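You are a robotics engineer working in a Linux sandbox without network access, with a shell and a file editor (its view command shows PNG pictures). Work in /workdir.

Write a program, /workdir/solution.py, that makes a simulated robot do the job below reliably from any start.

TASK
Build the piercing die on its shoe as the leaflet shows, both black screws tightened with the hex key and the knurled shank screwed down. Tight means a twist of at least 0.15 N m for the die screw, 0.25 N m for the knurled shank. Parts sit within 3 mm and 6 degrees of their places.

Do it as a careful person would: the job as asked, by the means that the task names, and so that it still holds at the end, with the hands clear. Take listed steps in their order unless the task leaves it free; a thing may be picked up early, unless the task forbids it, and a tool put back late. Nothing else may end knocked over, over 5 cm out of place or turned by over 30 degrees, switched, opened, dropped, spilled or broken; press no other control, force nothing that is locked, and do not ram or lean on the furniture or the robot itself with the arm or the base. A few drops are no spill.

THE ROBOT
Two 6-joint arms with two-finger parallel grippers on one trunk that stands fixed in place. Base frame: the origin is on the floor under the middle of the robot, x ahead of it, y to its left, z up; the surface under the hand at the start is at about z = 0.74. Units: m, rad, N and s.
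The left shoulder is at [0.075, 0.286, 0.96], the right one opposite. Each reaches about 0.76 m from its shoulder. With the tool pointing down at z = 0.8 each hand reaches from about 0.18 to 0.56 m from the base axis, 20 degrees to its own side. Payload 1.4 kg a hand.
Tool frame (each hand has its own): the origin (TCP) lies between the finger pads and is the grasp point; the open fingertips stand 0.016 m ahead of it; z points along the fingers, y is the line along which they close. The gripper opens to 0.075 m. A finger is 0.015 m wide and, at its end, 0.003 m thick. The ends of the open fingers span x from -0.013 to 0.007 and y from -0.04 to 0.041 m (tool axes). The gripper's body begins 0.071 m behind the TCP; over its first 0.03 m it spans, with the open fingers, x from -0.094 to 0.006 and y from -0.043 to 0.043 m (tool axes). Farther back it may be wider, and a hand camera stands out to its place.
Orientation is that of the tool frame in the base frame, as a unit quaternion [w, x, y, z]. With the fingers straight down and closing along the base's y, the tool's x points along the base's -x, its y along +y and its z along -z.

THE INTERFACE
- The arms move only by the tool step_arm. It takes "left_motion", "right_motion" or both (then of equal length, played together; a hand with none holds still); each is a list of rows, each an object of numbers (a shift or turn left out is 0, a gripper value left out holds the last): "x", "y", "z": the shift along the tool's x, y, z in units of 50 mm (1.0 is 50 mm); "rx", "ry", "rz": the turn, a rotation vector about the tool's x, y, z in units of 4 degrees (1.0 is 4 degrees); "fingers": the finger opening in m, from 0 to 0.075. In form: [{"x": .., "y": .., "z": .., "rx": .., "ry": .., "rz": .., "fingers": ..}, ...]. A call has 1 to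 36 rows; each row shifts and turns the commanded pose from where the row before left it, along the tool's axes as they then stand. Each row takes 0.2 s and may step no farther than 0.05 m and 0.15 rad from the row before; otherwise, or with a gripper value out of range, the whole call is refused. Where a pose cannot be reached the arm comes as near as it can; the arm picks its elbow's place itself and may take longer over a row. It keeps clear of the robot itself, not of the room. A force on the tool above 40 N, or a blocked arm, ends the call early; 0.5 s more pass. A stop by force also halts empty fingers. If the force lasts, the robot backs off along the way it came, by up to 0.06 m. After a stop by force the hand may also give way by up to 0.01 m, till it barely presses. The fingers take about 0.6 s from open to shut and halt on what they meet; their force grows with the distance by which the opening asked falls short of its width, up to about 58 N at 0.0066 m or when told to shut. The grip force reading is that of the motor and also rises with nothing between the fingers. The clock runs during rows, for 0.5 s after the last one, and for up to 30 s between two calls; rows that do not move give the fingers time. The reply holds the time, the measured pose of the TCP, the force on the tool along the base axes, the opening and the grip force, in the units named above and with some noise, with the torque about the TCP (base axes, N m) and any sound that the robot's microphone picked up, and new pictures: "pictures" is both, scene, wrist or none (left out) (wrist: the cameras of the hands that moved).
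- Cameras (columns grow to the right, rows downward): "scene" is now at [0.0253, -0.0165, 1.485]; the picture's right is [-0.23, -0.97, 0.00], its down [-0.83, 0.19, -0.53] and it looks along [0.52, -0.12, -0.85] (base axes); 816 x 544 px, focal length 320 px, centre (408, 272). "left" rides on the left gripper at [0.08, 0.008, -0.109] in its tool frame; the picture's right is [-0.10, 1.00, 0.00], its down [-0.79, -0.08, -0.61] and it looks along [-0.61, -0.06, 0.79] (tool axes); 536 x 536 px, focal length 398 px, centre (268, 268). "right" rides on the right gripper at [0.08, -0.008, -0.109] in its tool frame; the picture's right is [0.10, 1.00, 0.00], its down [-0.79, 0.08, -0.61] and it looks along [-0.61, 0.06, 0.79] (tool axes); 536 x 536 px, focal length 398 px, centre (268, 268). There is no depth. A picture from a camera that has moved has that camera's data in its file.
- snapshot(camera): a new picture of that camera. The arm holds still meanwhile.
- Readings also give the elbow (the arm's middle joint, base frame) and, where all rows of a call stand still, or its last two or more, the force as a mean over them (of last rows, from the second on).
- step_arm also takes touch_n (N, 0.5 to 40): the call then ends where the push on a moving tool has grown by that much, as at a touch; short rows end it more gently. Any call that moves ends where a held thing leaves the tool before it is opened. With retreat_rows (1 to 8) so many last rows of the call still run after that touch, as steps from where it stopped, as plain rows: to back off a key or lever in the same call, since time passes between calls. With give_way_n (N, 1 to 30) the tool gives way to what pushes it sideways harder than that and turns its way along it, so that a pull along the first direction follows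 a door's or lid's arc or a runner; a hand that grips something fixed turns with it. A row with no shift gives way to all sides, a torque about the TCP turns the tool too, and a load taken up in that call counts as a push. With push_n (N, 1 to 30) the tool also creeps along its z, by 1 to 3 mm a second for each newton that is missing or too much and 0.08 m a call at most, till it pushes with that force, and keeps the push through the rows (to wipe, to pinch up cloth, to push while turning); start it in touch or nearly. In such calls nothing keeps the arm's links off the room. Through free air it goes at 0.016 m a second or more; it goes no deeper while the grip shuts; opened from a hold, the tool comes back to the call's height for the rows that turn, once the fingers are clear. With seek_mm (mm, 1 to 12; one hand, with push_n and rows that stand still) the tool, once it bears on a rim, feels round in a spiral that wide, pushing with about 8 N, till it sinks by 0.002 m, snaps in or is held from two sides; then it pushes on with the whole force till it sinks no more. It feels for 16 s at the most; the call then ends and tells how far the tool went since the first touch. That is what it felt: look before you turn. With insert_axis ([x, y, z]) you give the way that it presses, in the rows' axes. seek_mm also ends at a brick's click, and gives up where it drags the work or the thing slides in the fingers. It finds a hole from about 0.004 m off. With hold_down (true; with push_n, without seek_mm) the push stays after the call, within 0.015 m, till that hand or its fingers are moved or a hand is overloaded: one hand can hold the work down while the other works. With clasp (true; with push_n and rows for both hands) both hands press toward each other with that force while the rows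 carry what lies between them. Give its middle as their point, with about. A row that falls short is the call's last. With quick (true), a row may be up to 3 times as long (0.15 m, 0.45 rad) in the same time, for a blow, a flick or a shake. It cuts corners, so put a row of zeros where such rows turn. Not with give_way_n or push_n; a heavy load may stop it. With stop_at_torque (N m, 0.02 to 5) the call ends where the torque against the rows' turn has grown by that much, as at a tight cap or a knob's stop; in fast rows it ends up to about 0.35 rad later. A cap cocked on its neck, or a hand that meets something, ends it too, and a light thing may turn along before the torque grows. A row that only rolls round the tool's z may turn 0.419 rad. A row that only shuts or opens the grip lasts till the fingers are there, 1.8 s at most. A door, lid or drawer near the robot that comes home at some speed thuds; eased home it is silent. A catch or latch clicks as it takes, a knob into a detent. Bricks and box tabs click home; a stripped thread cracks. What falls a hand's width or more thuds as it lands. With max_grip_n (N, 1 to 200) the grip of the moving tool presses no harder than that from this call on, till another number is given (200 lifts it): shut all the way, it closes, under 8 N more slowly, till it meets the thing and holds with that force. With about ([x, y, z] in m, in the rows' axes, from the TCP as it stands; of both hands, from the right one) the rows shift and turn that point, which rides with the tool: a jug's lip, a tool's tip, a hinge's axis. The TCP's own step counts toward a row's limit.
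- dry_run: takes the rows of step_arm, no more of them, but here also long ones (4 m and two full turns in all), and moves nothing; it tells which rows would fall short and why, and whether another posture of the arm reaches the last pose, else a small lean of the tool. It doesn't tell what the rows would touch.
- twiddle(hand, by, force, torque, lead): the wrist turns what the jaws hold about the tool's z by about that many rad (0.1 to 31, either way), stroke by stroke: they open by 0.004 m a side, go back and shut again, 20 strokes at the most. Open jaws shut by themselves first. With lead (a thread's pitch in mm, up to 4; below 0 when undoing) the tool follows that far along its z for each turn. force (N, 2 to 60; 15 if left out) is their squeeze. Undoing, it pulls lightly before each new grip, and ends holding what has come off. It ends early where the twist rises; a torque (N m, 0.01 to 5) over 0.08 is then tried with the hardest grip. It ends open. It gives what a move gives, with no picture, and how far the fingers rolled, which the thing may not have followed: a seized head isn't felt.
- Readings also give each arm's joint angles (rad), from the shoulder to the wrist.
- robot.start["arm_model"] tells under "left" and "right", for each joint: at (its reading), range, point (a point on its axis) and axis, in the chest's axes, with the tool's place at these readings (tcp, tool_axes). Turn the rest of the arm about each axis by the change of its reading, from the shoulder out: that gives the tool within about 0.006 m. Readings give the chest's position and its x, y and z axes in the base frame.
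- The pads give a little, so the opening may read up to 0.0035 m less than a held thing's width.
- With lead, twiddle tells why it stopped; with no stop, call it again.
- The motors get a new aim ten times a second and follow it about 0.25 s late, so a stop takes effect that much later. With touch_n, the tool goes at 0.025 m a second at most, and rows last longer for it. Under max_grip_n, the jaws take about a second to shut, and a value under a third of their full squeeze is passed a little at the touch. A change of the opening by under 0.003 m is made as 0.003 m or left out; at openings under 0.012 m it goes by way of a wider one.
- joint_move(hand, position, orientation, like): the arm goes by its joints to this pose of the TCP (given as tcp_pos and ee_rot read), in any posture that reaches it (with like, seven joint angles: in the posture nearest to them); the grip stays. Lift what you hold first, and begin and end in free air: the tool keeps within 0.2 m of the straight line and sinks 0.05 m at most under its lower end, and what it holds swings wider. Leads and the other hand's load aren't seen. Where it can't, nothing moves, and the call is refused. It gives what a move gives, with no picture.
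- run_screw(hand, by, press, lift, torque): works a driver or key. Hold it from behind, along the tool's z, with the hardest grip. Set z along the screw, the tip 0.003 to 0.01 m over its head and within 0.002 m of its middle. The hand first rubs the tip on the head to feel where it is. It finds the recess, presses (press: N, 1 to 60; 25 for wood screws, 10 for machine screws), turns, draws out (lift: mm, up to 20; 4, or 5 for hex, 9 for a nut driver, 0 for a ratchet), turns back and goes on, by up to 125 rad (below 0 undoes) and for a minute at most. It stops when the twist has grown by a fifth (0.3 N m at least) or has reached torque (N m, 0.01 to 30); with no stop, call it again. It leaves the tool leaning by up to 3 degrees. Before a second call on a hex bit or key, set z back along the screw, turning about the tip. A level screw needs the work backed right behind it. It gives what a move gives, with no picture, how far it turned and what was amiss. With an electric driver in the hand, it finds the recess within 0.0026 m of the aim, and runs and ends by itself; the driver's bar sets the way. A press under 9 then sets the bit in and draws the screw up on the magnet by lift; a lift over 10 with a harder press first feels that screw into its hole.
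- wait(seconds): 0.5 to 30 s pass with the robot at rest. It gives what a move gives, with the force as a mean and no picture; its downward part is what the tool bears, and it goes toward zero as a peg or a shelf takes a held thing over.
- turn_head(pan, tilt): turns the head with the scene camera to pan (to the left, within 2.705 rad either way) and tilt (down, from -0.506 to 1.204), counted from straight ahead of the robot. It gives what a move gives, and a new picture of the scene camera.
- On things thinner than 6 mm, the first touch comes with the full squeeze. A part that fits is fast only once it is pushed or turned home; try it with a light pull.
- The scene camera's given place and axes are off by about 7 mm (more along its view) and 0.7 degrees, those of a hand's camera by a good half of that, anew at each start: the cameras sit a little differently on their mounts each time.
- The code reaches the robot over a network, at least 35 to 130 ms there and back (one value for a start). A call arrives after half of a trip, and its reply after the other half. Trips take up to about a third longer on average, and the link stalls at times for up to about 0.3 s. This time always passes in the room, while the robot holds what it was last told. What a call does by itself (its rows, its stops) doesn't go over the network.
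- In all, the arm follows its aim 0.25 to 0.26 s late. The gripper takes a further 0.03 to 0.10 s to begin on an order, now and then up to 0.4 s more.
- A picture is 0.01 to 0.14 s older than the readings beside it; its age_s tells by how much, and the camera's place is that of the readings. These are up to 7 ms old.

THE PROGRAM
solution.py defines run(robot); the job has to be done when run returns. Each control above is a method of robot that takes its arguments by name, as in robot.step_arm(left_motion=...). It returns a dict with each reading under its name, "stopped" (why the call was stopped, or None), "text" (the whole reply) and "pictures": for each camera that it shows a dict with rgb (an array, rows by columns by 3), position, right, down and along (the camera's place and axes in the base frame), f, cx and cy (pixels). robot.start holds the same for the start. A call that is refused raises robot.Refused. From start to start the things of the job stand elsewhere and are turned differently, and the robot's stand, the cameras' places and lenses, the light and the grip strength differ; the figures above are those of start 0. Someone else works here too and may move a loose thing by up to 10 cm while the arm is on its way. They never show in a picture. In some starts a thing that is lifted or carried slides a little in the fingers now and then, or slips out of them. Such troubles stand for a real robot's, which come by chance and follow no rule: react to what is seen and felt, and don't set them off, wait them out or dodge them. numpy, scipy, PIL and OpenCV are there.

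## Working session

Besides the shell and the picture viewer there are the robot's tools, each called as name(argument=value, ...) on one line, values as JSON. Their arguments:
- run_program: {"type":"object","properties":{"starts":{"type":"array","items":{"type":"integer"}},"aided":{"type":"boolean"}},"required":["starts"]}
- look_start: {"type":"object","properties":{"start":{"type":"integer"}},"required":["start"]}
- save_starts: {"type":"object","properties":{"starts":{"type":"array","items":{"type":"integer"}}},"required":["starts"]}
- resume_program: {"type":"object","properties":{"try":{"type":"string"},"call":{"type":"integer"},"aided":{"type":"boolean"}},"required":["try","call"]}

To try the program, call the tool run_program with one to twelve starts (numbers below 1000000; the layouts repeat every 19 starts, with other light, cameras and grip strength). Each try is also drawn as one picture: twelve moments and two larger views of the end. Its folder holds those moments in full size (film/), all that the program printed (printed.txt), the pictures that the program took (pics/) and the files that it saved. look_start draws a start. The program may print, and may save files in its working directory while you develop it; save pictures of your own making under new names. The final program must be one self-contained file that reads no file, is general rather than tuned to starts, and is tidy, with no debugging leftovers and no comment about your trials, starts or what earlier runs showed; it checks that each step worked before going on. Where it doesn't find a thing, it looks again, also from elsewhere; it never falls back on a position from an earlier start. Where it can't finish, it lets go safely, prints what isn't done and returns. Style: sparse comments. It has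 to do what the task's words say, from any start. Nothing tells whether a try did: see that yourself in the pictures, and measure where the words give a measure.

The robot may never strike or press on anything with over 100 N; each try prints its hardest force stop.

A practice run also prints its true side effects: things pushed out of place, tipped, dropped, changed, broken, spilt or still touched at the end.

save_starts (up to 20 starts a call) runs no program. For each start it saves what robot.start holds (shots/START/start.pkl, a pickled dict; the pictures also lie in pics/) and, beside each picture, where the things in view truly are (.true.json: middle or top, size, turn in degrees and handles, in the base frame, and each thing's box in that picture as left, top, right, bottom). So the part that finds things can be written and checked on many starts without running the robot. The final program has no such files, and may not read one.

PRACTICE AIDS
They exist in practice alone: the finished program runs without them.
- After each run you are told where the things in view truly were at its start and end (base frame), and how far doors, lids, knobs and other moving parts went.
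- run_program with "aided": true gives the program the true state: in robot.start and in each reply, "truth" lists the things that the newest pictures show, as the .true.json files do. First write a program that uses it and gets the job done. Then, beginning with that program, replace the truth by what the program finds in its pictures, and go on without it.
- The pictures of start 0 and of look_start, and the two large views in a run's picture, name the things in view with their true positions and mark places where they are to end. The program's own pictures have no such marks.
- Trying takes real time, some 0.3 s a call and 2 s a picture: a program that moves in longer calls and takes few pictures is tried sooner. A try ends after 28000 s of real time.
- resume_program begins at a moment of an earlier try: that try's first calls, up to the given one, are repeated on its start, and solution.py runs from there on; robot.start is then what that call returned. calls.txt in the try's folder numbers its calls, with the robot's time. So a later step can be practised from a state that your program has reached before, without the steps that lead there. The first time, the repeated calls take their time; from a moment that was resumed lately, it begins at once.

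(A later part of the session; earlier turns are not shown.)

View /workdir/v/a.png

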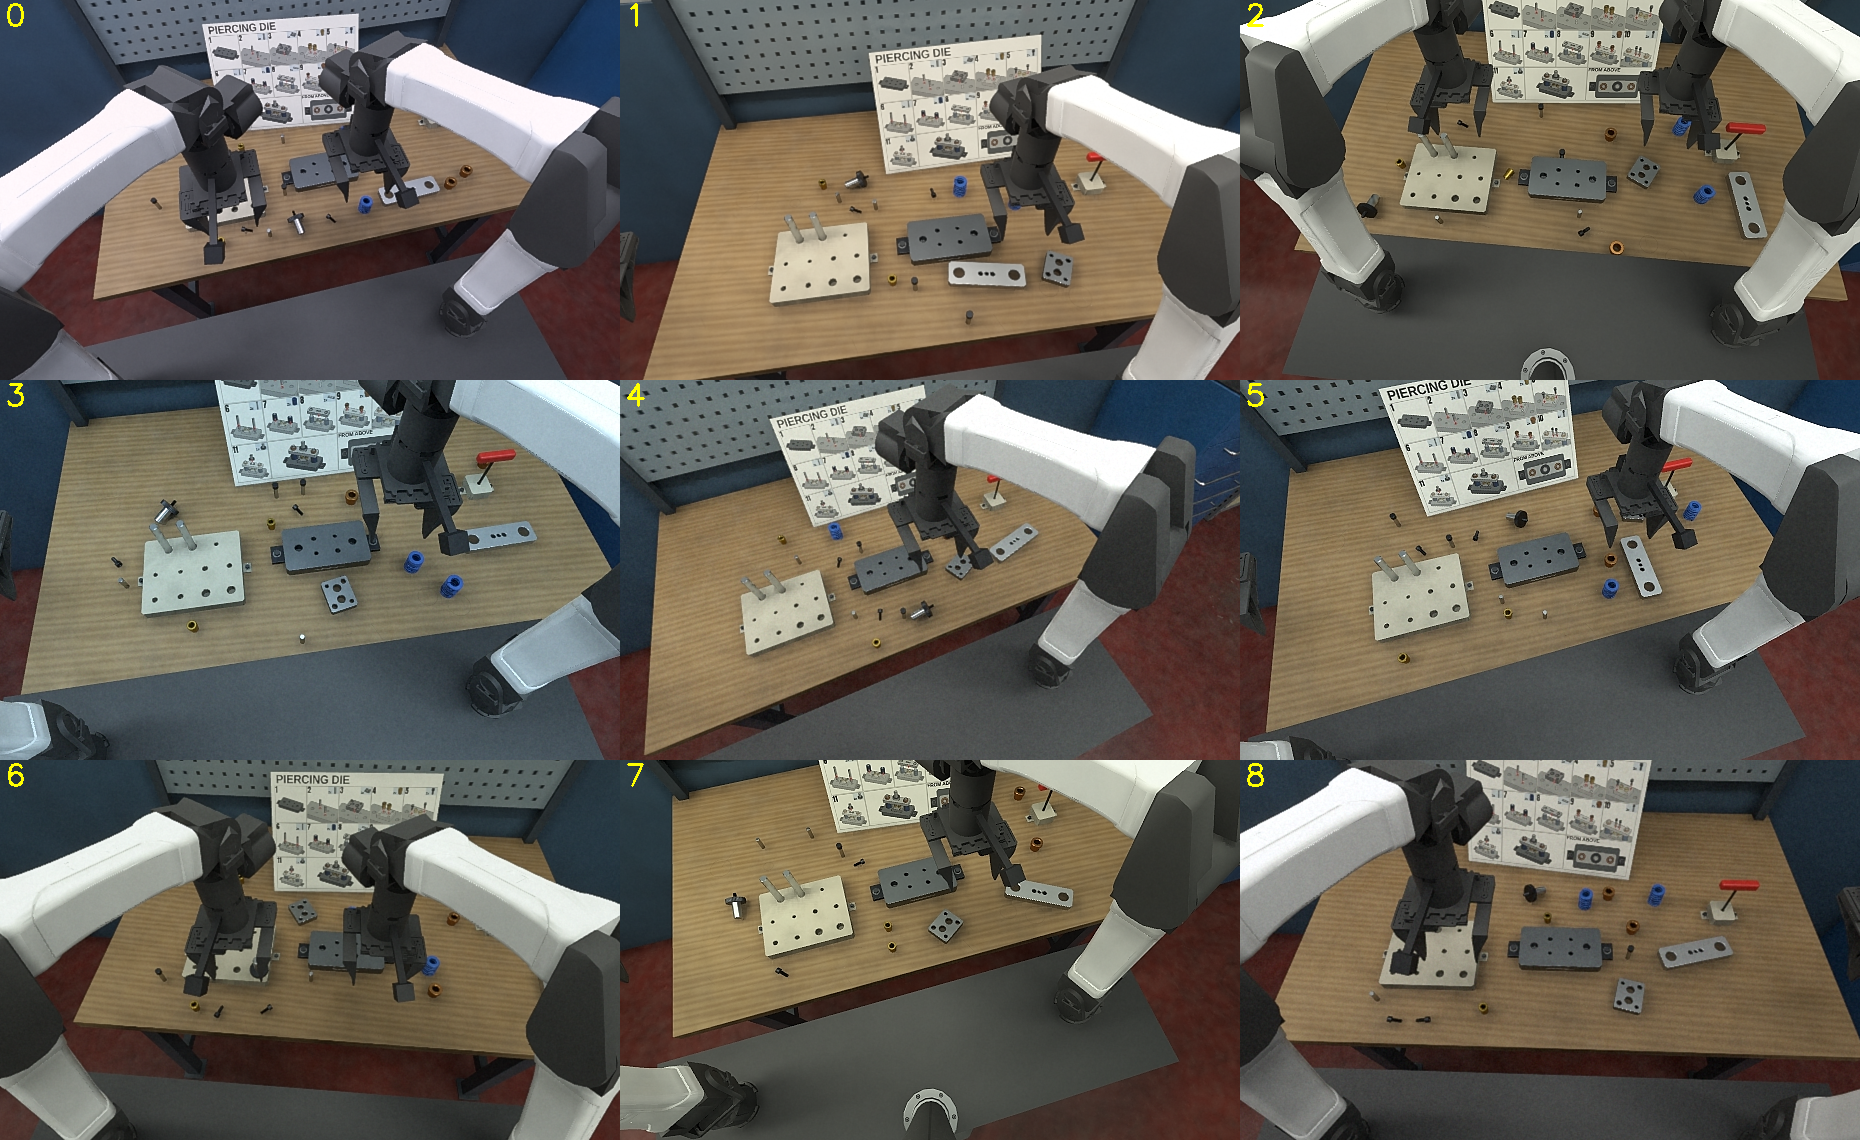

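View /workdir/v/b.png

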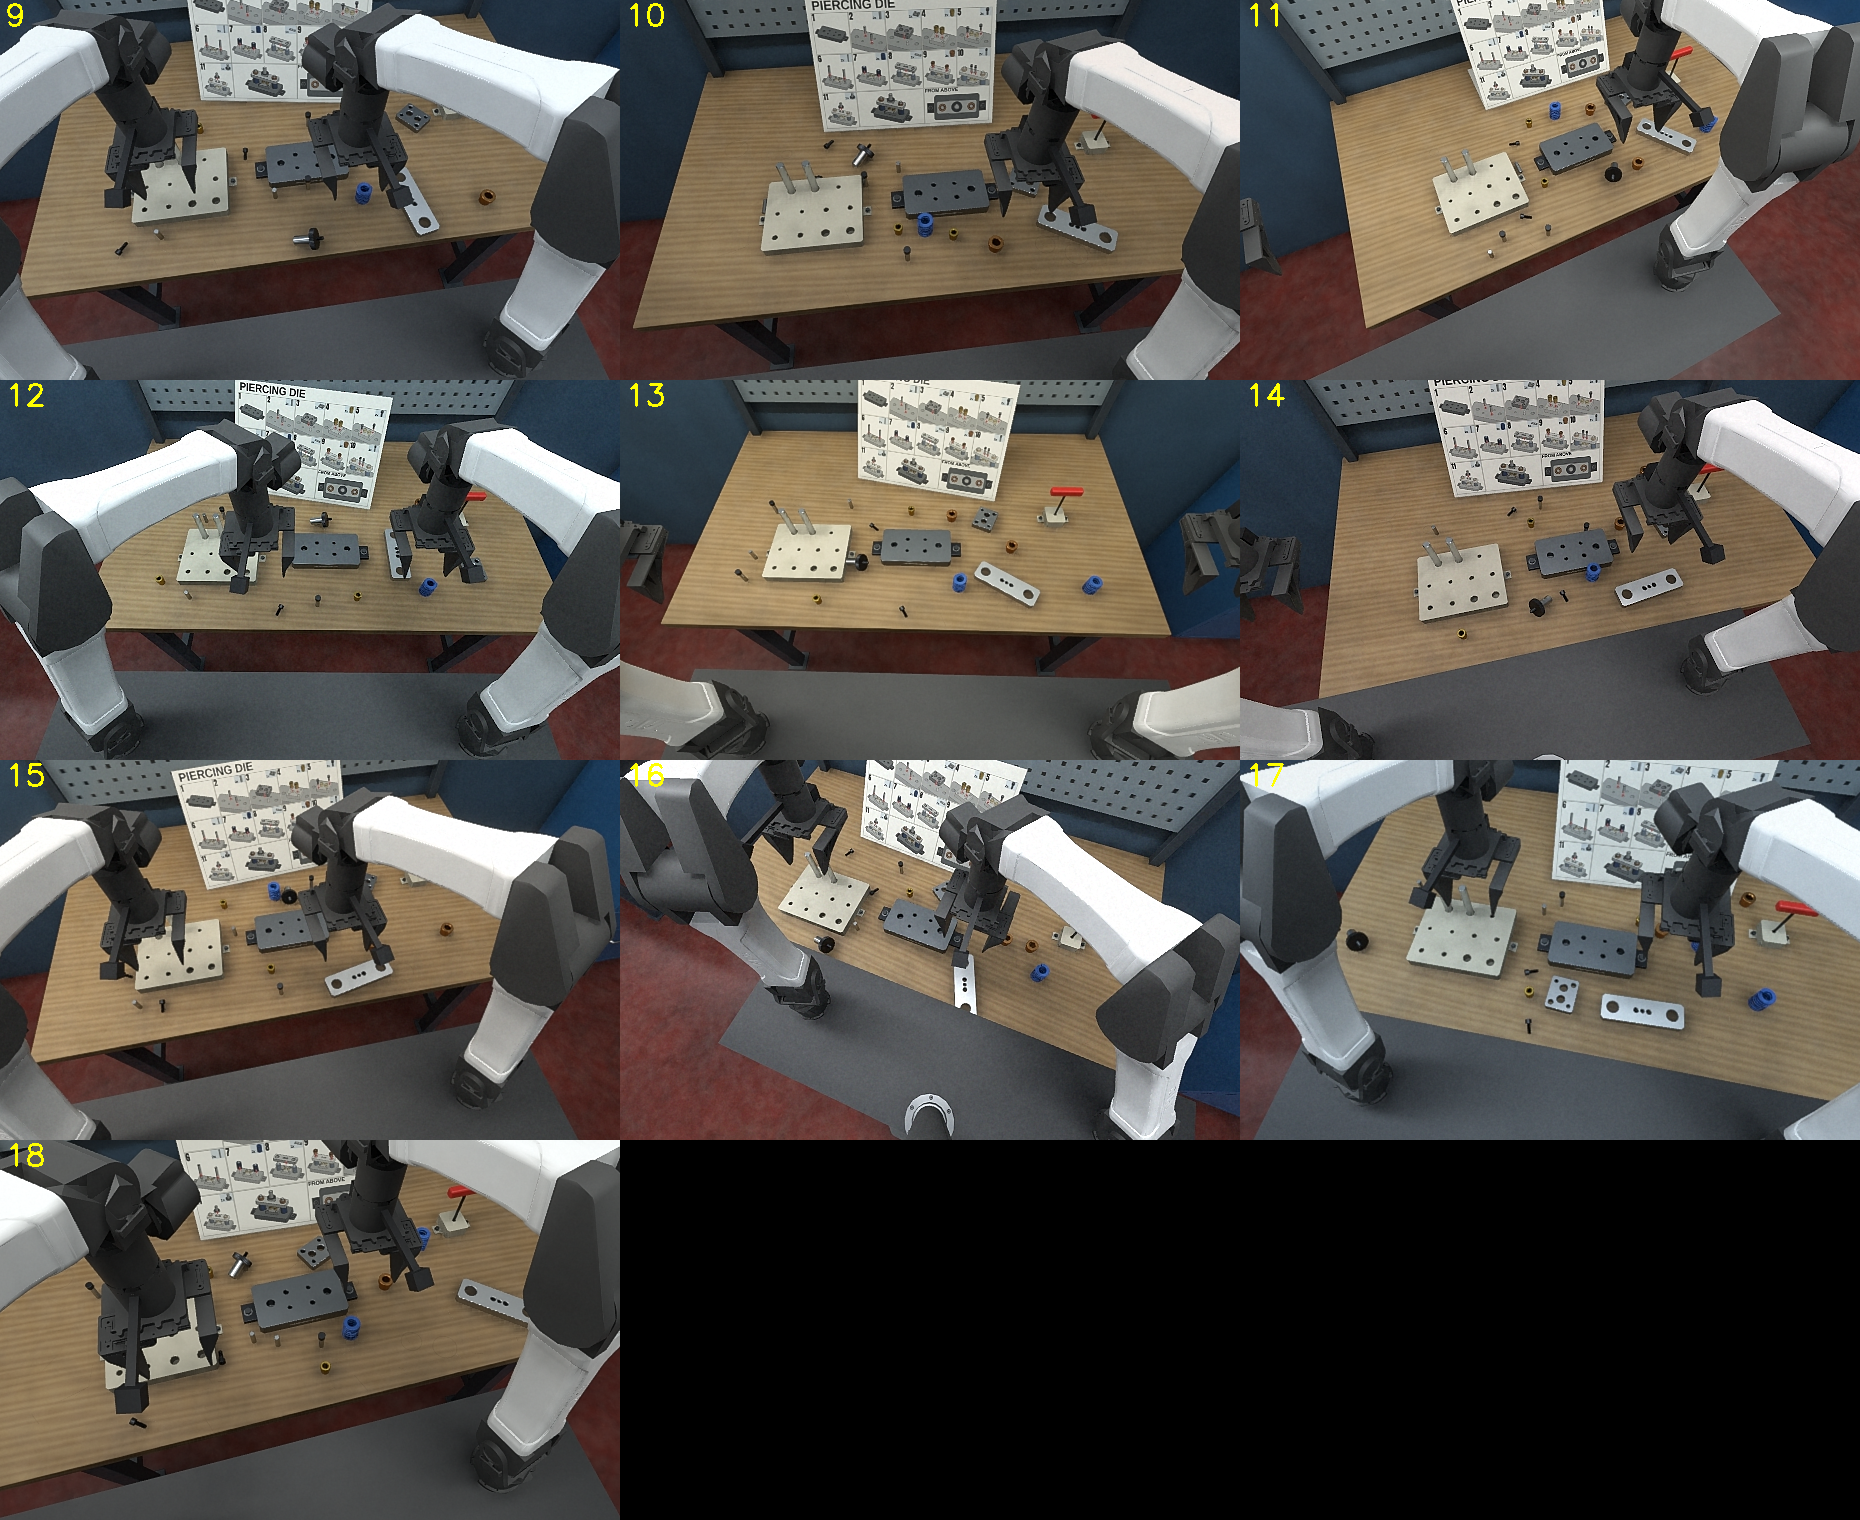

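```bash
cd /workdir; python3 - <<'E'
import pickle,cv2,sys,json
for s in range(19):
    T={}
    for c in ['scene','left','right']:
        for t in json.load(open(f'shots/{s}/pics/000_{c}.true.json'))['things']:
            T[(t['name'],tuple(t['centre']))]=t
    d=pickle.load(open(f'shots/{s}/start.pkl','rb'))
    print(s,d['left_tcp_pos'],d['right_tcp_pos'],d['head pan, tilt'],[round(p['f'],1) for p in d['pictures'].values()],[p['rgb'].shape for p in d['pictures'].values()],d['chest position'])
    print('   ','; '.join(f"{t['name'].split()[-1]} {t['centre'][0]:.2f},{t['centre'][1]:.2f}"+(f" T{t['tilt']}" if t['tilt'] and 'screw' not in t['name'] else '') for t in sorted(T.values(),key=lambda t:t['name'])))
E
cat > solution.py <<'E'
import numpy as np, os, sys, time, json
from scipy.spatial.transform import Rotation as Rot

def q2R(q): return Rot.from_quat([q[1],q[2],q[3],q[0]]).as_matrix()
def R2q(R):
    q=Rot.from_matrix(R).as_quat(); return [q[3],q[0],q[1],q[2]]
DOWN=np.diag([-1.,1,-1])
def run(robot):
    print(os.getcwd(), os.listdir('.'), os.path.exists('/workdir/dev'), sys.version, os.cpu_count())
    print([a for a in dir(robot) if not a.startswith('_')])
    print(robot.start.get('truth'))
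    s=robot.start
    cmd={h:(np.array(s[h+'_tcp_pos']),q2R(s[h+'_ee_rot'])) for h in('left','right')}
    def go(h,p,R,**kw):
        p0,R0=cmd[h]; p=np.array(p,float)
        rv=Rot.from_matrix(R0.T@R).as_rotvec()
        n=int(max(np.linalg.norm(p-p0)/0.04,np.linalg.norm(rv)/0.14))+1
        rows=[];Rc=R0
        for i in range(n):
            d=Rc.T@(p-p0)/n/0.05; r=np.degrees(rv/n)/4
            rows.append(dict(x=d[0],y=d[1],z=d[2],rx=r[0],ry=r[1],rz=r[2]))
            Rc=Rc@Rot.from_rotvec(rv/n).as_matrix()
        r=robot.step_arm(**{h+'_motion':[{k:float(v) for k,v in x.items()} for x in rows]},**kw)
        cmd[h]=(p,R)
        print('GO',h,p,np.round(R2q(R),3)); print(r['text'])
        return r
    Ry=lambda a:Rot.from_euler('y',a,degrees=True).as_matrix()
    go('right',[0.45,-0.1,1.0],Ry(-20)@DOWN,pictures='both')
    for y in(-0.2,-0.1,0,0.1):
        for z in (0.97,0.9,0.84):
            r=go('right',[0.62,y,z],Ry(-25)@DOWN,pictures='wrist')
    print(r.keys())
E
```

```text
0 [0.266, 0.0684, 1.0103] [0.2833, -0.1774, 0.9963] [-0.227, 1.012] [319.8, 397.9, 397.9] [(544, 816, 3), (536, 536, 3), (536, 536, 3)] [0.0001, -0.0002, 0.9599]
    block 0.56,-0.34; button 0.64,0.06; button 0.35,0.14; screw 0.38,0.07; screw 0.36,-0.14; spring 0.61,-0.25; spring 0.37,-0.23; pin 0.35,0.02; pin 0.64,-0.07; bush 0.38,-0.48; bush 0.41,-0.54; pillar 0.54,0.17; pillar 0.54,0.12; punch 0.46,-0.04; punch 0.49,0.29; plate 0.39,-0.37
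1 [0.276, 0.4372, 0.9605] [0.3357, -0.208, 0.9629] [-0.129, 0.894] [377.5, 397.9, 397.9] [(544, 816, 3), (536, 536, 3), (536, 536, 3)] [-0.0001, -0.0, 0.96]
    block 0.36,-0.33; button 0.66,0.18; button 0.38,0.02; screw 0.60,-0.09; screw 0.57,0.10; spring 0.59,-0.16; spring 0.54,-0.29; pin 0.57,0.05; pin 0.60,0.14; bush 0.48,-0.38; pillar 0.49,0.22; pillar 0.49,0.17; shank 0.65,0.09 T108; punch 0.35,-0.02; punch 0.27,-0.12; plate 0.36,-0.17
2 [0.3459, 0.1942, 0.9626] [0.3528, -0.1783, 0.9627] [0.096, 1.134] [335.4, 397.9, 397.9] [(544, 816, 3), (536, 536, 3), (536, 536, 3)] [0.0002, -0.0, 0.96]
    block 0.40,-0.19; button 0.36,0.13 T87; button 0.36,0.40; screw 0.24,-0.06; screw 0.50,0.27; spring 0.34,-0.32; spring 0.52,-0.29; pin 0.23,0.27; pin 0.27,-0.04; bush 0.20,-0.13; bush 0.49,-0.11; pillar 0.39,0.32; pillar 0.39,0.27; punch 0.54,0.07; punch 0.41,0.01; plate 0.33,-0.42
3 [0.2863, 0.4195, 0.9612] [0.2778, -0.1845, 1.0139] [-0.152, 1.101] [382.8, 397.9, 397.9] [(544, 816, 3), (536, 536, 3), (536, 536, 3)] [-0.0, 0.0001, 0.9599]
    block 0.30,-0.12; button 0.27,0.17; button 0.48,-0.00; screw 0.44,0.34; screw 0.52,-0.07; spring 0.28,-0.34; spring 0.34,-0.28; pin 0.21,-0.03; pin 0.38,0.31; bush 0.59,-0.53; bush 0.53,-0.19; pillar 0.44,0.22; pillar 0.44,0.17; punch 0.56,-0.08; punch 0.56,-0.02; plate 0.38,-0.49
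4 [0.2716, 0.4438, 0.9609] [0.285, -0.1736, 1.0129] [-0.405, 1.016] [307.7, 397.9, 397.9] [(544, 816, 3), (536, 536, 3), (536, 536, 3)] [-0.0, 0.0001, 0.9602]
    block 0.39,-0.29; button 0.67,0.15; button 0.27,-0.01; screw 0.34,-0.04; screw 0.53,0.02; spring 0.57,-0.29; spring 0.63,-0.00; pin 0.36,0.02; pin 0.58,0.12; pillar 0.49,0.22; pillar 0.49,0.17; shank 0.30,-0.14 T108; punch 0.31,-0.09; punch 0.55,-0.05; plate 0.41,-0.47
5 [0.2967, 0.401, 0.9608] [0.2988, -0.2577, 0.9629] [-0.278, 1.07] [341.7, 397.9, 397.9] [(544, 816, 3), (536, 536, 3), (536, 536, 3)] [0.0001, -0.0002, 0.96]
    block 0.49,-0.39; button 0.26,0.22; button 0.29,-0.01; screw 0.51,0.16; screw 0.52,0.02; spring 0.43,-0.53; spring 0.28,-0.25; pin 0.27,-0.09; pin 0.33,-0.01; bush 0.50,-0.30; bush 0.36,-0.28; pillar 0.44,0.22; pillar 0.44,0.17; punch 0.51,0.08; punch 0.60,0.21; plate 0.33,-0.34
6 [0.3049, 0.1342, 0.9858] [0.3209, -0.0928, 0.9632] [0.077, 0.97] [352.7, 397.9, 397.9] [(544, 816, 3), (536, 536, 3), (536, 536, 3)] [0.0001, -0.0, 0.9599]
    block 0.63,0.06; button 0.34,0.27; button 0.73,0.24; screw 0.33,0.22; screw 0.35,0.12; spring 0.47,-0.26; spring 0.61,-0.07; pin 0.60,0.15; pin 0.43,0.02; bush 0.63,-0.34; bush 0.41,-0.26; pillar 0.54,0.22; shank 0.43,0.14; punch 0.41,0.37; punch 0.54,-0.20; plate 0.47,-0.54
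7 [0.2785, 0.4356, 0.9852] [0.2893, -0.1663, 0.9901] [-0.276, 1.201] [338.6, 397.9, 397.9] [(544, 816, 3), (536, 536, 3), (536, 536, 3)] [-0.0001, -0.0, 0.9598]
    block 0.32,-0.14; button 0.35,-0.01; button 0.30,-0.01; screw 0.32,0.24; screw 0.56,0.02; spring 0.54,-0.25; pin 0.68,0.25; pin 0.68,0.12; bush 0.65,-0.45; bush 0.47,-0.43; pillar 0.49,0.22; pillar 0.49,0.17; shank 0.51,0.33 T108; punch 0.59,0.06; punch 0.55,-0.17; plate 0.34,-0.39
8 [0.2989, 0.1521, 1.0014] [0.2787, -0.4374, 1.0219] [0.042, 1.026] [374.3, 397.9, 397.9] [(544, 816, 3), (536, 536, 3), (536, 536, 3)] [0.0001, -0.0001, 0.9598]
    block 0.35,-0.15; button 0.31,0.14; button 0.54,0.02; screw 0.28,0.32; screw 0.29,0.27; spring 0.61,-0.24; spring 0.59,-0.07; pin 0.58,0.17; pin 0.33,0.37; bush 0.52,-0.18; bush 0.62,-0.13; pillar 0.49,0.32; shank 0.61,0.06 T108; punch 0.45,-0.16; plate 0.46,-0.31; key 0.57,-0.39
9 [0.3532, 0.177, 0.9629] [0.3125, -0.1182, 0.9633] [-0.147, 1.033] [377.8, 397.9, 397.9] [(544, 816, 3), (536, 536, 3), (536, 536, 3)] [-0.0002, -0.0, 0.9601]
    block 0.60,-0.34; button 0.64,0.18; screw 0.56,0.08; screw 0.36,0.34; spring 0.40,-0.17; spring 0.57,-0.20; pin 0.37,0.26; pin 0.43,0.02; bush 0.62,-0.16; bush 0.36,-0.43; pillar 0.54,0.27; pillar 0.54,0.22; shank 0.32,-0.04 T108; punch 0.45,-0.06; punch 0.62,-0.08; plate 0.38,-0.27
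10 [0.2757, 0.4461, 0.9621] [0.3359, -0.2075, 0.9627] [-0.117, 0.963] [402.7, 397.9, 397.9] [(544, 816, 3), (536, 536, 3), (536, 536, 3)] [0.0001, -0.0001, 0.9599]
    block 0.52,-0.29; button 0.43,-0.00; button 0.41,-0.11; screw 0.68,0.15; spring 0.43,-0.06; pin 0.59,-0.01; pin 0.52,0.28 T90; bush 0.37,-0.19; pillar 0.54,0.22; pillar 0.54,0.17; shank 0.63,0.07 T108; punch 0.37,-0.02; punch 0.56,0.06; plate 0.39,-0.37; key 0.62,-0.49
11 [0.3153, 0.3476, 0.9625] [0.294, -0.3504, 0.9905] [-0.424, 1.047] [323.6, 397.9, 397.9] [(544, 816, 3), (536, 536, 3), (536, 536, 3)] [-0.0, -0.0001, 0.96]
    block 0.56,-0.51; button 0.59,-0.23; button 0.39,-0.19; screw 0.33,-0.11; screw 0.55,-0.16; spring 0.59,-0.31; spring 0.37,-0.68; pin 0.47,-0.14 T90; pin 0.27,0.00; bush 0.56,-0.41; bush 0.34,-0.43; pillar 0.49,0.02; pillar 0.49,-0.03; punch 0.27,-0.14; punch 0.30,-0.04; plate 0.39,-0.56
12 [0.3224, 0.0813, 0.9635] [0.3235, -0.2276, 0.9628] [-0.005, 1.028] [319.4, 397.9, 397.9] [(544, 816, 3), (536, 536, 3), (536, 536, 3)] [0.0001, 0.0001, 0.9601]
    block 0.45,-0.45; button 0.41,0.36; button 0.37,-0.14; screw 0.34,0.06; screw 0.63,0.04; spring 0.39,-0.31; pin 0.37,0.28; pin 0.61,0.28; bush 0.68,-0.35; pillar 0.54,0.27; pillar 0.54,0.22; shank 0.61,-0.05 T108; punch 0.63,0.23; punch 0.35,-0.04; plate 0.50,-0.26; key 0.62,-0.44
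13 [0.2472, 0.4765, 0.9952] [0.2726, -0.445, 1.0124] [0.028, 1.031] [326.4, 397.9, 397.9] [(544, 816, 3), (536, 536, 3), (536, 536, 3)] [0.0, -0.0001, 0.9601]
    block 0.61,-0.15; button 0.63,0.06; button 0.35,0.27; screw 0.33,0.06; screw 0.58,0.16; spring 0.40,-0.39; spring 0.40,-0.07; pin 0.65,0.23; pin 0.47,0.46; bush 0.61,-0.06; bush 0.51,-0.21; pillar 0.54,0.37; pillar 0.54,0.32; punch 0.41,0.47; punch 0.63,0.45; plate 0.41,-0.19
14 [0.2972, 0.3968, 0.9581] [0.2877, -0.2692, 0.9627] [-0.201, 1.086] [333.1, 397.9, 397.9] [(544, 816, 3), (536, 536, 3), (536, 536, 3)] [-0.0002, -0.0002, 0.96]
    block 0.44,-0.43; button 0.26,0.13; button 0.52,-0.07; screw 0.30,-0.11; screw 0.57,-0.03; spring 0.34,-0.19; pin 0.55,0.17; pin 0.50,0.14; bush 0.47,-0.30; bush 0.62,-0.42; pillar 0.44,0.17; pillar 0.44,0.12; shank 0.29,-0.05 T108; punch 0.57,-0.11; punch 0.46,-0.21; plate 0.28,-0.31
15 [0.3469, 0.1887, 0.9631] [0.307, -0.1322, 0.963] [-0.19, 1.007] [339.5, 397.9, 397.9] [(544, 816, 3), (536, 536, 3), (536, 536, 3)] [-0.0002, -0.0, 0.9602]
    block 0.63,-0.29; button 0.40,0.01; button 0.62,0.11; screw 0.46,0.35; screw 0.36,0.26; spring 0.63,-0.03; pin 0.37,0.31; pin 0.53,0.08; bush 0.42,-0.25; bush 0.43,-0.45; pillar 0.54,0.27; pillar 0.54,0.22; shank 0.62,-0.07 T108; punch 0.34,-0.01; punch 0.64,-0.14; plate 0.35,-0.20
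16 [0.2819, 0.397, 1.0039] [0.2701, 0.046, 0.9633] [0.387, 1.138] [306.1, 397.9, 397.9] [(544, 816, 3), (536, 536, 3), (536, 536, 3)] [-0.0, -0.0001, 0.9599]
    block 0.48,0.16; button 0.44,0.26; screw 0.51,0.49; screw 0.41,0.36; spring 0.50,0.07; spring 0.34,-0.14; pin 0.29,0.35; bush 0.41,-0.10; bush 0.40,-0.03; pillar 0.39,0.52; pillar 0.39,0.47; shank 0.21,0.40 T108; leaflet 0.66,0.27; punch 0.51,0.31; plate 0.25,0.03; key 0.47,-0.19
17 [0.3413, 0.201, 0.9628] [0.3087, -0.1293, 0.9631] [0.19, 1.07] [377.9, 397.9, 397.9] [(544, 816, 3), (536, 536, 3), (536, 536, 3)] [-0.0, -0.0001, 0.96]
    block 0.30,0.04; button 0.29,0.10; button 0.50,-0.10; screw 0.22,0.09; screw 0.34,0.11; spring 0.46,-0.24; spring 0.35,-0.35; pin 0.48,0.11; pin 0.50,0.41; bush 0.48,-0.15; bush 0.60,-0.34; pillar 0.44,0.32; pillar 0.44,0.27; shank 0.33,0.50 T108; punch 0.52,0.08; plate 0.29,-0.12
18 [0.2605, 0.0853, 1.0036] [0.3429, -0.1959, 0.9631] [-0.243, 1.079] [416.8, 397.9, 397.9] [(544, 816, 3), (536, 536, 3), (536, 536, 3)] [0.0001, 0.0001, 0.9601]
    block 0.57,-0.17; button 0.30,-0.12; button 0.57,0.06; screw 0.29,0.22; screw 0.38,0.06; spring 0.53,-0.40; spring 0.36,-0.19; pin 0.40,-0.00; pin 0.38,-0.05; bush 0.46,-0.29; bush 0.58,-0.28; pillar 0.49,0.17; shank 0.57,-0.01 T108; punch 0.58,0.29; punch 0.35,-0.13; plate 0.35,-0.50
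```

run_program(starts=[1], aided=true)

```text
start 1: the program ran to its end; ended at 15 s after 13 calls; force stops 1, the hardest at 70 N; side effects: none; picture: runs/003_start1/film.png
truly, at the start (base frame, m): guide pillar middle [0.493, 0.22, 0.801], turned -90.0 degrees; dowel pin middle [0.571, 0.049, 0.757], turned -74.0 degrees; die button middle [0.655, 0.178, 0.752], turned 39.0 degrees; die spring middle [0.592, -0.161, 0.765], turned 62.0 degrees; punch middle [0.355, -0.022, 0.764], turned 161.0 degrees; guide pillar middle [0.493, 0.17, 0.801], turned -90.0 degrees; dowel pin middle [0.605, 0.137, 0.757], turned 37.0 degrees; die button middle [0.375, 0.023, 0.752], turned -173.0 degrees; die spring middle [0.535, -0.288, 0.765], turned 70.0 degrees; guide bush middle [0.48, -0.378, 0.753], turned -77.0 degrees; punch middle [0.273, -0.118, 0.764], turned -120.0 degrees; die block middle [0.356, -0.33, 0.748], turned 153.0 degrees; punch plate middle [0.361, -0.175, 0.749], turned 80.0 degrees; die screw middle [0.599, -0.094, 0.745], turned 7.0 degrees; die screw middle [0.57, 0.097, 0.745], turned -115.0 degrees; knurled shank middle [0.651, 0.09, 0.759], turned 116.0 degrees
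truly, at the end (base frame, m): guide pillar middle [0.493, 0.22, 0.801], turned -90.0 degrees; dowel pin middle [0.571, 0.049, 0.757], turned -74.0 degrees; die button middle [0.655, 0.178, 0.752], turned 39.0 degrees; guide bush middle [0.35, -0.593, 0.753], turned 149.0 degrees; punch middle [0.355, -0.022, 0.764], turned 161.0 degrees; guide pillar middle [0.493, 0.17, 0.801], turned -90.0 degrees; dowel pin middle [0.605, 0.137, 0.757], turned 37.0 degrees; die button middle [0.375, 0.023, 0.752], turned -173.0 degrees; guide bush middle [0.48, -0.378, 0.753], turned -77.0 degrees; punch middle [0.273, -0.118, 0.764], turned -120.0 degrees; die block middle [0.356, -0.33, 0.748], turned 153.0 degrees; punch plate middle [0.361, -0.175, 0.749], turned 80.0 degrees; die screw middle [0.599, -0.094, 0.745], turned 7.0 degrees; die screw middle [0.57, 0.097, 0.745], turned -115.0 degrees; knurled shank middle [0.651, 0.09, 0.759], turned 116.0 degrees; leaflet middle [0.781, -0.188, 0.873], turned -87.0 degrees
0.9 ] [0.216 0.    0.976 0.   ]
time_s: 13.8
left_tcp_pos: [0.2762, 0.4374, 0.9605]
left_ee_rot: [-0.001, -0.003, 1.0, 0.005]
left_contact_force: [-1.0, 0.5, -0.9]
left_ft_torque: [0.0, 0.0, -0.01]
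left_gripper_width: 0.075
left_grasp_force: 0.1
left_joint angles: [-0.48, 0.086, 0.0, 1.813, 1.239, 1.581, -0.476]
left_elbow: [0.0978, 0.3201, 1.223]
right_tcp_pos: [0.5511, -0.01, 0.7517]
right_ee_rot: [0.189, -0.005, 0.982, 0.003]
right_contact_force: [-4.0, -4.7, 29.2]
right_ft_torque: [0.89, 0.33, 0.19]
right_gripper_width: 0.0744
right_grasp_force: 0.0
right_joint angles: [0.552, 1.346, 0.0, 0.569, 0.895, 1.761, 0.511]
right_elbow: [0.296, -0.1549, 1.0189]
right joints allow a turn about the tool's z of: [1.571, -2.618]
chest position: [-0.0006, -0.0004, 0.9601]
chest axes: [[1.0, 0.0, 0.0007], [0.0, 1.0, 0.0002], [-0.0007, -0.0002, 1.0]]
head pan, tilt: [-0.129, 0.894]
GO right [0.62 0.1  0.84] [0.216 0.    0.976 0.   ]
time_s: 14.7
left_tcp_pos: [0.2762, 0.4374, 0.9605]
left_ee_rot: [-0.001, -0.003, 1.0, 0.005]
left_contact_force: [0.1, 0.1, -0.4]
left_ft_torque: [0.0, -0.01, 0.03]
left_gripper_width: 0.075
left_grasp_force: 0.0
left_joint angles: [-0.48, 0.086, 0.0, 1.813, 1.239, 1.581, -0.476]
left_elbow: [0.0978, 0.3201, 1.223]
right_tcp_pos: [0.5527, -0.0085, 0.7591]
right_ee_rot: [0.192, -0.007, 0.981, 0.007]
right_contact_force: [2.1, -1.0, 15.2]
right_ft_torque: [0.47, 0.1, 0.12]
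right_gripper_width: 0.0748
right_grasp_force: 0.2
right_joint angles: [0.55, 1.335, 0.0, 0.564, 0.902, 1.754, 0.504]
right_elbow: [0.2959, -0.155, 1.022]
right joints allow a turn about the tool's z of: [1.571, -2.618]
chest position: [-0.0002, -0.0002, 0.9601]
chest axes: [[1.0, 0.0, 0.0003], [0.0, 1.0, 0.0001], [-0.0003, -0.0001, 1.0]]
head pan, tilt: [-0.129, 0.894]
stops so far: 1, the hardest at 70 N
stopped in row 2 (right hand): the force on the tool passed its limit at 70 N (the readings are from after the stop); the commanded pose is now the measured one
dict_keys(['stopped', 'text', 'time_s', 'left_tcp_pos', 'left_ee_rot', 'left_contact_force', 'left_ft_torque', 'left_gripper_width', 'left_grasp_force', 'left_joint angles', 'left_elbow', 'right_tcp_pos', 'right_ee_rot', 'right_contact_force', 'right_ft_torque', 'right_gripper_width', 'right_grasp_force', 'right_joint angles', 'right_elbow', "right joints allow a turn about the tool's z of", 'chest position', 'chest axes', 'head pan, tilt', 'stops so far', 'stopped in row 2 (right hand)', 'truth', 'pictures'])
```

```bash
cd /workdir; ls runs/003_start1 runs/003_start1/*/ | head -80; cat runs/003_start1/calls.txt; grep -v '^left\|^chest\|^head' runs/003_start1/printed.txt | cut -c1-400 | head -120
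```

```text
runs/003_start1:
calls.txt
film
film.png
pics
printed.txt
solution.py

runs/003_start1/film/:
00_0s.png
01_0s.png
02_2s.png
03_2s.png
04_2s.png
05_7s.png
06_7s.png
07_13s.png
08_13s.png
09_13s.png
10_15s.png
11_15s.png

runs/003_start1/pics/:
000_left.json
000_left.png
000_right.json
000_right.png
000_scene.json
000_scene.png
001_right.json
001_right.png
001_scene.json
001_scene.png
002_right.json
002_right.png
003_right.json
003_right.png
004_right.json
004_right.png
005_right.json
005_right.png
006_right.json
006_right.png
008_right.json
008_right.png
009_right.json
009_right.png
010_right.json
010_right.png
011_right.json
011_right.png
012_right.json
012_right.png
014_right.json
014_right.png
015_right.json
015_right.png
1 1.6 s step_arm
2 3.0 s step_arm
3 3.9 s step_arm
4 4.9 s step_arm
5 6.3 s step_arm
6 7.2 s step_arm
7 8.2 s step_arm
8 9.4 s step_arm
9 10.5 s step_arm
10 11.5 s step_arm
11 12.8 s step_arm
12 13.8 s step_arm
13 14.7 s step_arm
/workdir/runs/003_start1 ['.link', 'solution.py', 'printed.txt', 'pics'] True 3.13.15 (main, Aug  5 2026, 12:25:43) [GCC 15.3.0] 2
['Refused', 'start']
[{'name': 'guide pillar', 'centre': [0.493, 0.22, 0.801], 'size': [0.016, 0.016, 0.11], 'yaw': -90.0, 'tilt': 0, 'foot_top_z': [0.746, 0.856]}, {'name': 'dowel pin', 'centre': [0.571, 0.049, 0.757], 'size': [0.01, 0.01, 0.035], 'yaw': -74.0, 'tilt': 0, 'foot_top_z': [0.74, 0.775]}, {'name': 'die button', 'centre': [0.655, 0.178, 0.752], 'size': [0.019, 0.019, 0.025], 'yaw': 39.0, 'tilt': 0, 'foot_
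GO right [ 0.45 -0.1   1.  ] [0.174 0.    0.985 0.   ]
time_s: 1.6
right_tcp_pos: [0.4486, -0.0992, 1.0001]
right_ee_rot: [0.171, -0.002, 0.985, 0.004]
right_contact_force: [-3.7, -2.7, -2.7]
right_ft_torque: [0.03, -0.05, 0.06]
right_gripper_width: 0.075
right_grasp_force: 0.0
right_joint angles: [0.49, 0.539, 0.0, 1.051, 1.243, 1.724, 0.463]
right_elbow: [0.1969, -0.2271, 1.1871]
right joints allow a turn about the tool's z of: [1.571, -2.618]
GO right [ 0.62 -0.2   0.97] [0.216 0.    0.976 0.   ]
time_s: 3.0
right_tcp_pos: [0.5691, -0.17, 0.981]
right_ee_rot: [0.215, 0.002, 0.977, 0.002]
right_contact_force: [-3.8, -0.2, 0.2]
right_ft_torque: [0.01, -0.08, -0.02]
right_gripper_width: 0.075
right_grasp_force: 0.2
right_joint angles: [0.264, 1.0, 0.0, 0.337, 1.386, 1.677, 0.244]
right_elbow: [0.2939, -0.2371, 1.1031]
right hand out of reach, approached as far as the arm can: row 4 (row 4: the arm can't take that pose from this posture; short by 0.022 m and 0.0 rad)
right joints allow a turn about the tool's z of: [1.745, -0.175]
GO right [ 0.62 -0.2   0.9 ] [0.216 0.    0.976 0.   ]
time_s: 3.9
right_tcp_pos: [0.5629, -0.1715, 0.9058]
right_ee_rot: [0.195, 0.001, 0.981, -0.003]
right_contact_force: [8.1, 2.5, 1.0]
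right_ft_torque: [-0.02, -0.02, -0.03]
right_gripper_width: 0.075
right_grasp_force: 0.0
right_joint angles: [0.264, 0.846, 0.0, 0.925, 0.991, 1.677, 0.244]
right_elbow: [0.2699, -0.243, 1.1351]
right joints allow a turn about the tool's z of: [1.745, -2.269]
GO right [ 0.62 -0.2   0.84] [0.216 0.    0.976 0.   ]
time_s: 4.9
right_tcp_pos: [0.563, -0.1699, 0.8498]
right_ee_rot: [0.204, 0.0, 0.979, -0.002]
right_contact_force: [0.1, 0.0, 1.7]
right_ft_torque: [-0.02, 0.06, -0.01]
right_gripper_width: 0.075
right_grasp_force: 0.1
right_joint angles: [0.267, 0.85, 0.0, 1.147, 0.75, 1.679, 0.246]
right_elbow: [0.2699, -0.2419, 1.1339]
right joints allow a turn about the tool's z of: [1.745, -2.269]
GO right [ 0.62 -0.1   0.97] [0.216 0.    0.976 0.   ]
time_s: 6.3
right_tcp_pos: [0.5661, -0.0991, 0.9389]
right_ee_rot: [0.211, -0.002, 0.977, 0.005]
right_contact_force: [-3.1, -0.6, 0.8]
right_ft_torque: [0.09, -0.02, 0.03]
right_gripper_width: 0.075
right_grasp_force: 0.1
right_joint angles: [0.394, 1.11, 0.0, 0.297, 1.335, 1.721, 0.361]
right_elbow: [0.2971, -0.2008, 1.077]
right hand out of reach, approached as far as the arm can: row 4 (row 4: the arm can't take that pose from this posture; short by 0.021 m and 0.0 rad)
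right joints allow a turn about the tool's z of: [1.745, 0.0]
GO right [ 0.62 -0.1   0.9 ] [0.216 0.    0.976 0.   ]
time_s: 7.2
right_tcp_pos: [0.5599, -0.1029, 0.8597]
right_ee_rot: [0.192, -0.003, 0.981, -0.003]
right_contact_force: [7.8, 2.4, 0.3]
right_ft_torque: [0.0, 0.06, 0.01]
right_gripper_width: 0.075
right_grasp_force: 0.0
right_joint angles: [0.393, 0.981, 0.0, 0.859, 0.944, 1.721, 0.361]
right_elbow: [0.2809, -0.2081, 1.107]
right joints allow a turn about the tool's z of: [1.745, -2.443]
GO right [ 0.62 -0.1   0.84] [0.216 0.    0.976 0.   ]
time_s: 8.2
right_tcp_pos: [0.5605, -0.103, 0.8063]
right_ee_rot: [0.202, -0.001, 0.979, 0.001]
right_contact_force: [0.9, 0.0, 2.2]
right_ft_torque: [-0.01, 0.1, 0.0]
right_gripper_width: 0.075
right_grasp_force: 0.0
right_joint angles: [0.393, 0.995, 0.0, 1.049, 0.717, 1.721, 0.361]
right_elbow: [0.283, -0.2079, 1.1038]
right joints allow a turn about the tool's z of: [1.745, -2.443]
GO right [0.62 0.   0.97] [0.216 0.    0.976 0.   ]
time_s: 9.4
right_tcp_pos: [0.5654, -0.0466, 0.8793]
right_ee_rot: [0.21, -0.001, 0.978, 0.006]
right_contact_force: [-2.9, -1.2, 1.5]
right_ft_torque: [0.05, -0.01, 0.0]
right_gripper_width: 0.075
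right_grasp_force: 0.1
right_joint angles: [0.485, 1.232, 0.0, 0.3, 1.225, 1.754, 0.447]
right_elbow: [0.2979, -0.1751, 1.0481]
right hand out of reach, approached as far as the arm can: row 3 (row 3: the arm can't take that pose from this posture; short by 0.009 m and 0.0 rad)
right joints allow a turn about the tool's z of: [0.175, 0.0]
GO right [0.62 0.   0.9 ] [0.216 0.    0.976 0.   ]
time_s: 10.5
right_tcp_pos: [0.5596, -0.0494, 0.8056]
right_ee_rot: [0.197, -0.002, 0.98, -0.001]
right_contact_force: [7.9, 4.3, 0.5]
right_ft_torque: [0.0, 0.02, 0.05]
right_gripper_width: 0.075
right_grasp_force: 0.0
right_joint angles: [0.485, 1.154, 0.0, 0.744, 0.892, 1.754, 0.447]
right_elbow: [0.291, -0.1779, 1.0669]
right joints allow a turn about the tool's z of: [1.571, -2.618]
GO right [0.62 0.   0.84] [0.216 0.    0.976 0.   ]
time_s: 11.5
right_tcp_pos: [0.5581, -0.0481, 0.7589]
right_ee_rot: [0.198, -0.002, 0.98, 0.004]
right_contact_force: [-2.1, -2.1, 17.4]
right_ft_torque: [0.58, 0.12, 0.17]
right_gripper_width: 0.0748
right_grasp_force: 0.1
right_joint angles: [0.487, 1.187, 0.0, 0.866, 0.728, 1.745, 0.449]
right_elbow: [0.294, -0.1762, 1.0592]
right joints allow a turn about the tool's z of: [1.571, -2.618]
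GO right [0.62 0.1  0.97] [0.216 0.    0.976 0.   ]
time_s: 12.8
right_tcp_pos: [0.5555, -0.0102, 0.7925]
right_ee_rot: [0.194, -0.003, 0.981, -0.003]
```

View /workdir/runs/003_start1/film.png

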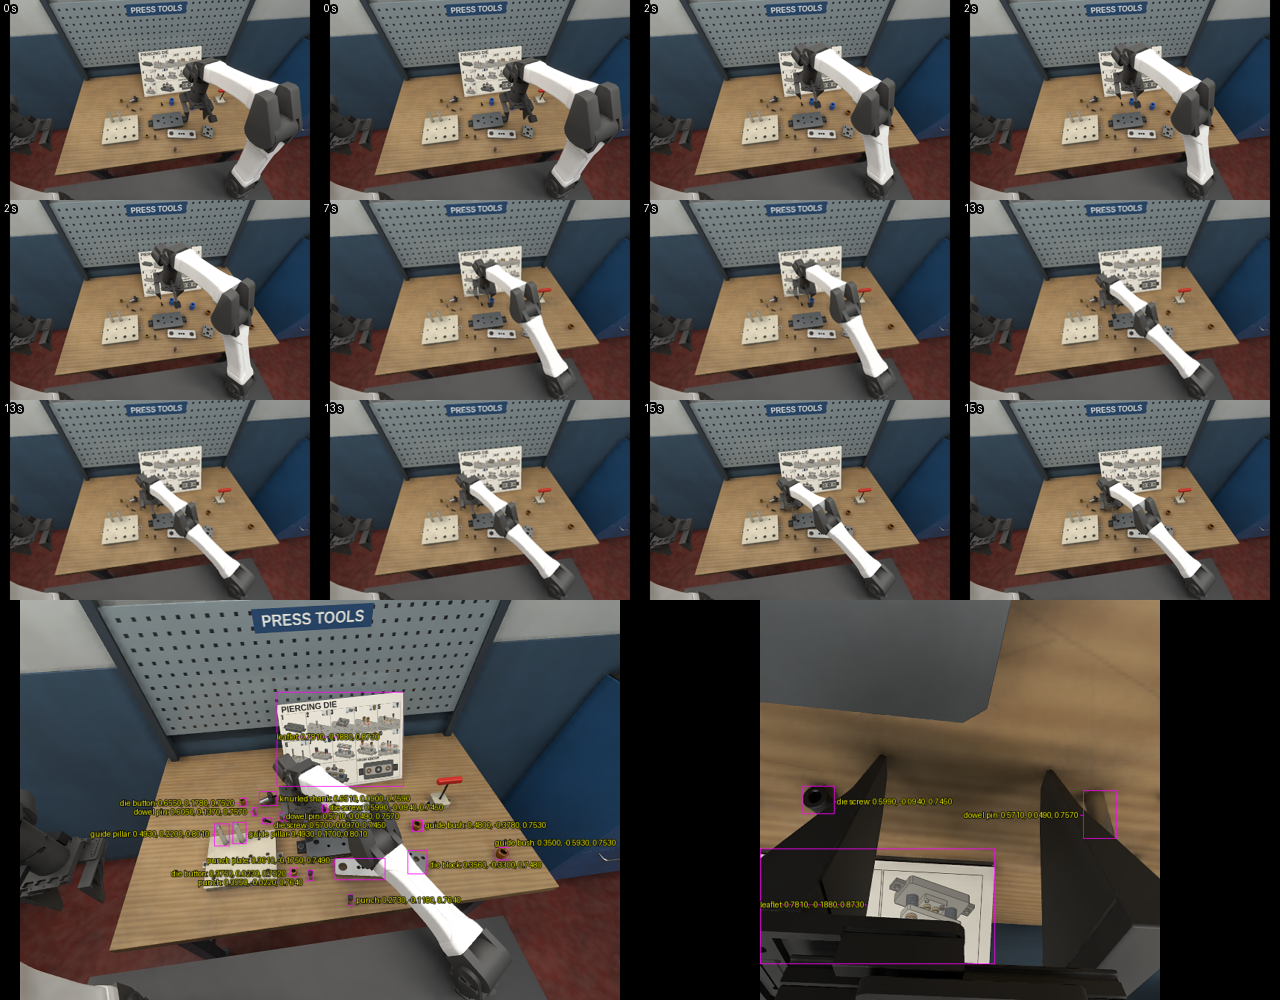

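```bash
cd /workdir; cat > dev/k0.py <<'E'
import pickle,numpy as np
from scipy.spatial.transform import Rotation as Rot
np.set_printoptions(precision=4,suppress=True,linewidth=150)
for s in (0,1,5):
  d=pickle.load(open(f'shots/{s}/start.pkl','rb'))
  for h in('left','right'):
    m=d['arm_model'][h]
    P=np.array(m['point']);A=np.array(m['axis']);q=np.array(m['at']);t=np.array(m['tcp']);R=np.array(m['tool_axes']).T
    ref=np.array([0,0,0,np.pi/2,np.pi/2,np.pi/2,0])
    for i in range(7):
        if i==2: continue
        Q=Rot.from_rotvec(A[i]/np.linalg.norm(A[i])*(ref[i]-q[i])).as_matrix()
        P[i+1:]=(P[i+1:]-P[i])@Q.T+P[i];A[i+1:]=A[i+1:]@Q.T;t=Q@(t-P[i])+P[i];R=Q@R
    print(s,h);print(np.c_[P,A]);print(t);print(R)
E
python3 dev/k0.py
```

```text
0 left
[[ 0.06    0.3    -0.0409  0.      0.     -1.    ]
 [ 0.08    0.2999  0.     -0.      1.      0.    ]
 [ 0.08    0.2999  0.      0.      0.      0.    ]
 [ 0.08    0.3     0.264  -0.      1.      0.    ]
 [ 0.325   0.3     0.324  -0.      1.      0.    ]
 [ 0.3645  0.3     0.25    1.      0.      0.    ]
 [ 0.325   0.3     0.2147 -0.     -0.      1.    ]]
[0.281  0.3    0.0837]
[[-1.     -0.      0.    ]
 [ 0.      1.      0.    ]
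 [ 0.0001 -0.     -1.    ]]
0 right
[[ 0.06   -0.3    -0.0409  0.      0.      1.    ]
 [ 0.08   -0.3     0.      0.0001  1.      0.    ]
 [ 0.08   -0.3     0.      0.      0.      0.    ]
 [ 0.08   -0.3     0.264   0.0001  1.     -0.    ]
 [ 0.325  -0.3     0.324   0.0001  1.     -0.    ]
 [ 0.3644 -0.3     0.25   -1.      0.0001 -0.0001]
 [ 0.325  -0.3001  0.2147  0.0001  0.     -1.    ]]
[ 0.281  -0.3     0.0837]
[[-1.      0.      0.0001]
 [ 0.      1.      0.    ]
 [-0.      0.     -1.    ]]
1 left
[[ 0.06    0.3    -0.0409  0.      0.     -1.    ]
 [ 0.0799  0.3     0.      0.0001  1.      0.    ]
 [ 0.0799  0.3     0.      0.      0.      0.    ]
 [ 0.08    0.3     0.264   0.0001  1.     -0.    ]
 [ 0.325   0.2999  0.324   0.0001  1.     -0.    ]
 [ 0.3645  0.3     0.25    1.     -0.0001 -0.    ]
 [ 0.325   0.3     0.2147  0.      0.      1.0001]]
[0.281  0.3    0.0837]
[[-1.      0.     -0.    ]
 [ 0.0001  1.     -0.    ]
 [ 0.     -0.     -1.0001]]
1 right
[[ 0.06   -0.3    -0.0409  0.      0.      1.    ]
 [ 0.08   -0.3    -0.     -0.0001  1.      0.    ]
 [ 0.08   -0.3    -0.      0.      0.      0.    ]
 [ 0.08   -0.2999  0.264  -0.0001  1.      0.    ]
 [ 0.3251 -0.3     0.324  -0.0001  1.      0.    ]
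 [ 0.3645 -0.3     0.2501 -1.     -0.0001  0.    ]
 [ 0.3251 -0.3     0.2147 -0.     -0.0001 -1.    ]]
[ 0.281  -0.3     0.0837]
[[-1.     -0.     -0.    ]
 [-0.0001  1.     -0.0001]
 [ 0.0001 -0.0001 -1.    ]]
5 left
[[ 0.06    0.3    -0.0409  0.      0.     -1.    ]
 [ 0.08    0.2999  0.      0.0001  1.      0.    ]
 [ 0.08    0.2999  0.      0.      0.      0.    ]
 [ 0.08    0.2999  0.264   0.0001  1.      0.    ]
 [ 0.325   0.2999  0.324   0.0001  1.      0.    ]
 [ 0.3645  0.3     0.2499  1.     -0.0001 -0.0001]
 [ 0.325   0.3     0.2147  0.0001  0.0001  1.    ]]
[0.281  0.3    0.0837]
[[-1.     -0.     -0.0001]
 [ 0.      1.     -0.0001]
 [ 0.0001  0.     -1.    ]]
5 right
[[ 0.06   -0.3    -0.0409  0.      0.      1.    ]
 [ 0.08   -0.3     0.     -0.      1.      0.    ]
 [ 0.08   -0.3     0.      0.      0.      0.    ]
 [ 0.08   -0.3     0.264  -0.      1.     -0.    ]
 [ 0.325  -0.3     0.324  -0.      1.      0.    ]
 [ 0.3644 -0.3     0.25   -1.     -0.     -0.0001]
 [ 0.325  -0.3     0.2147  0.     -0.0001 -1.    ]]
[ 0.281  -0.3     0.0837]
[[-1.      0.      0.    ]
 [ 0.      1.     -0.0001]
 [-0.0001 -0.0001 -1.    ]]
```

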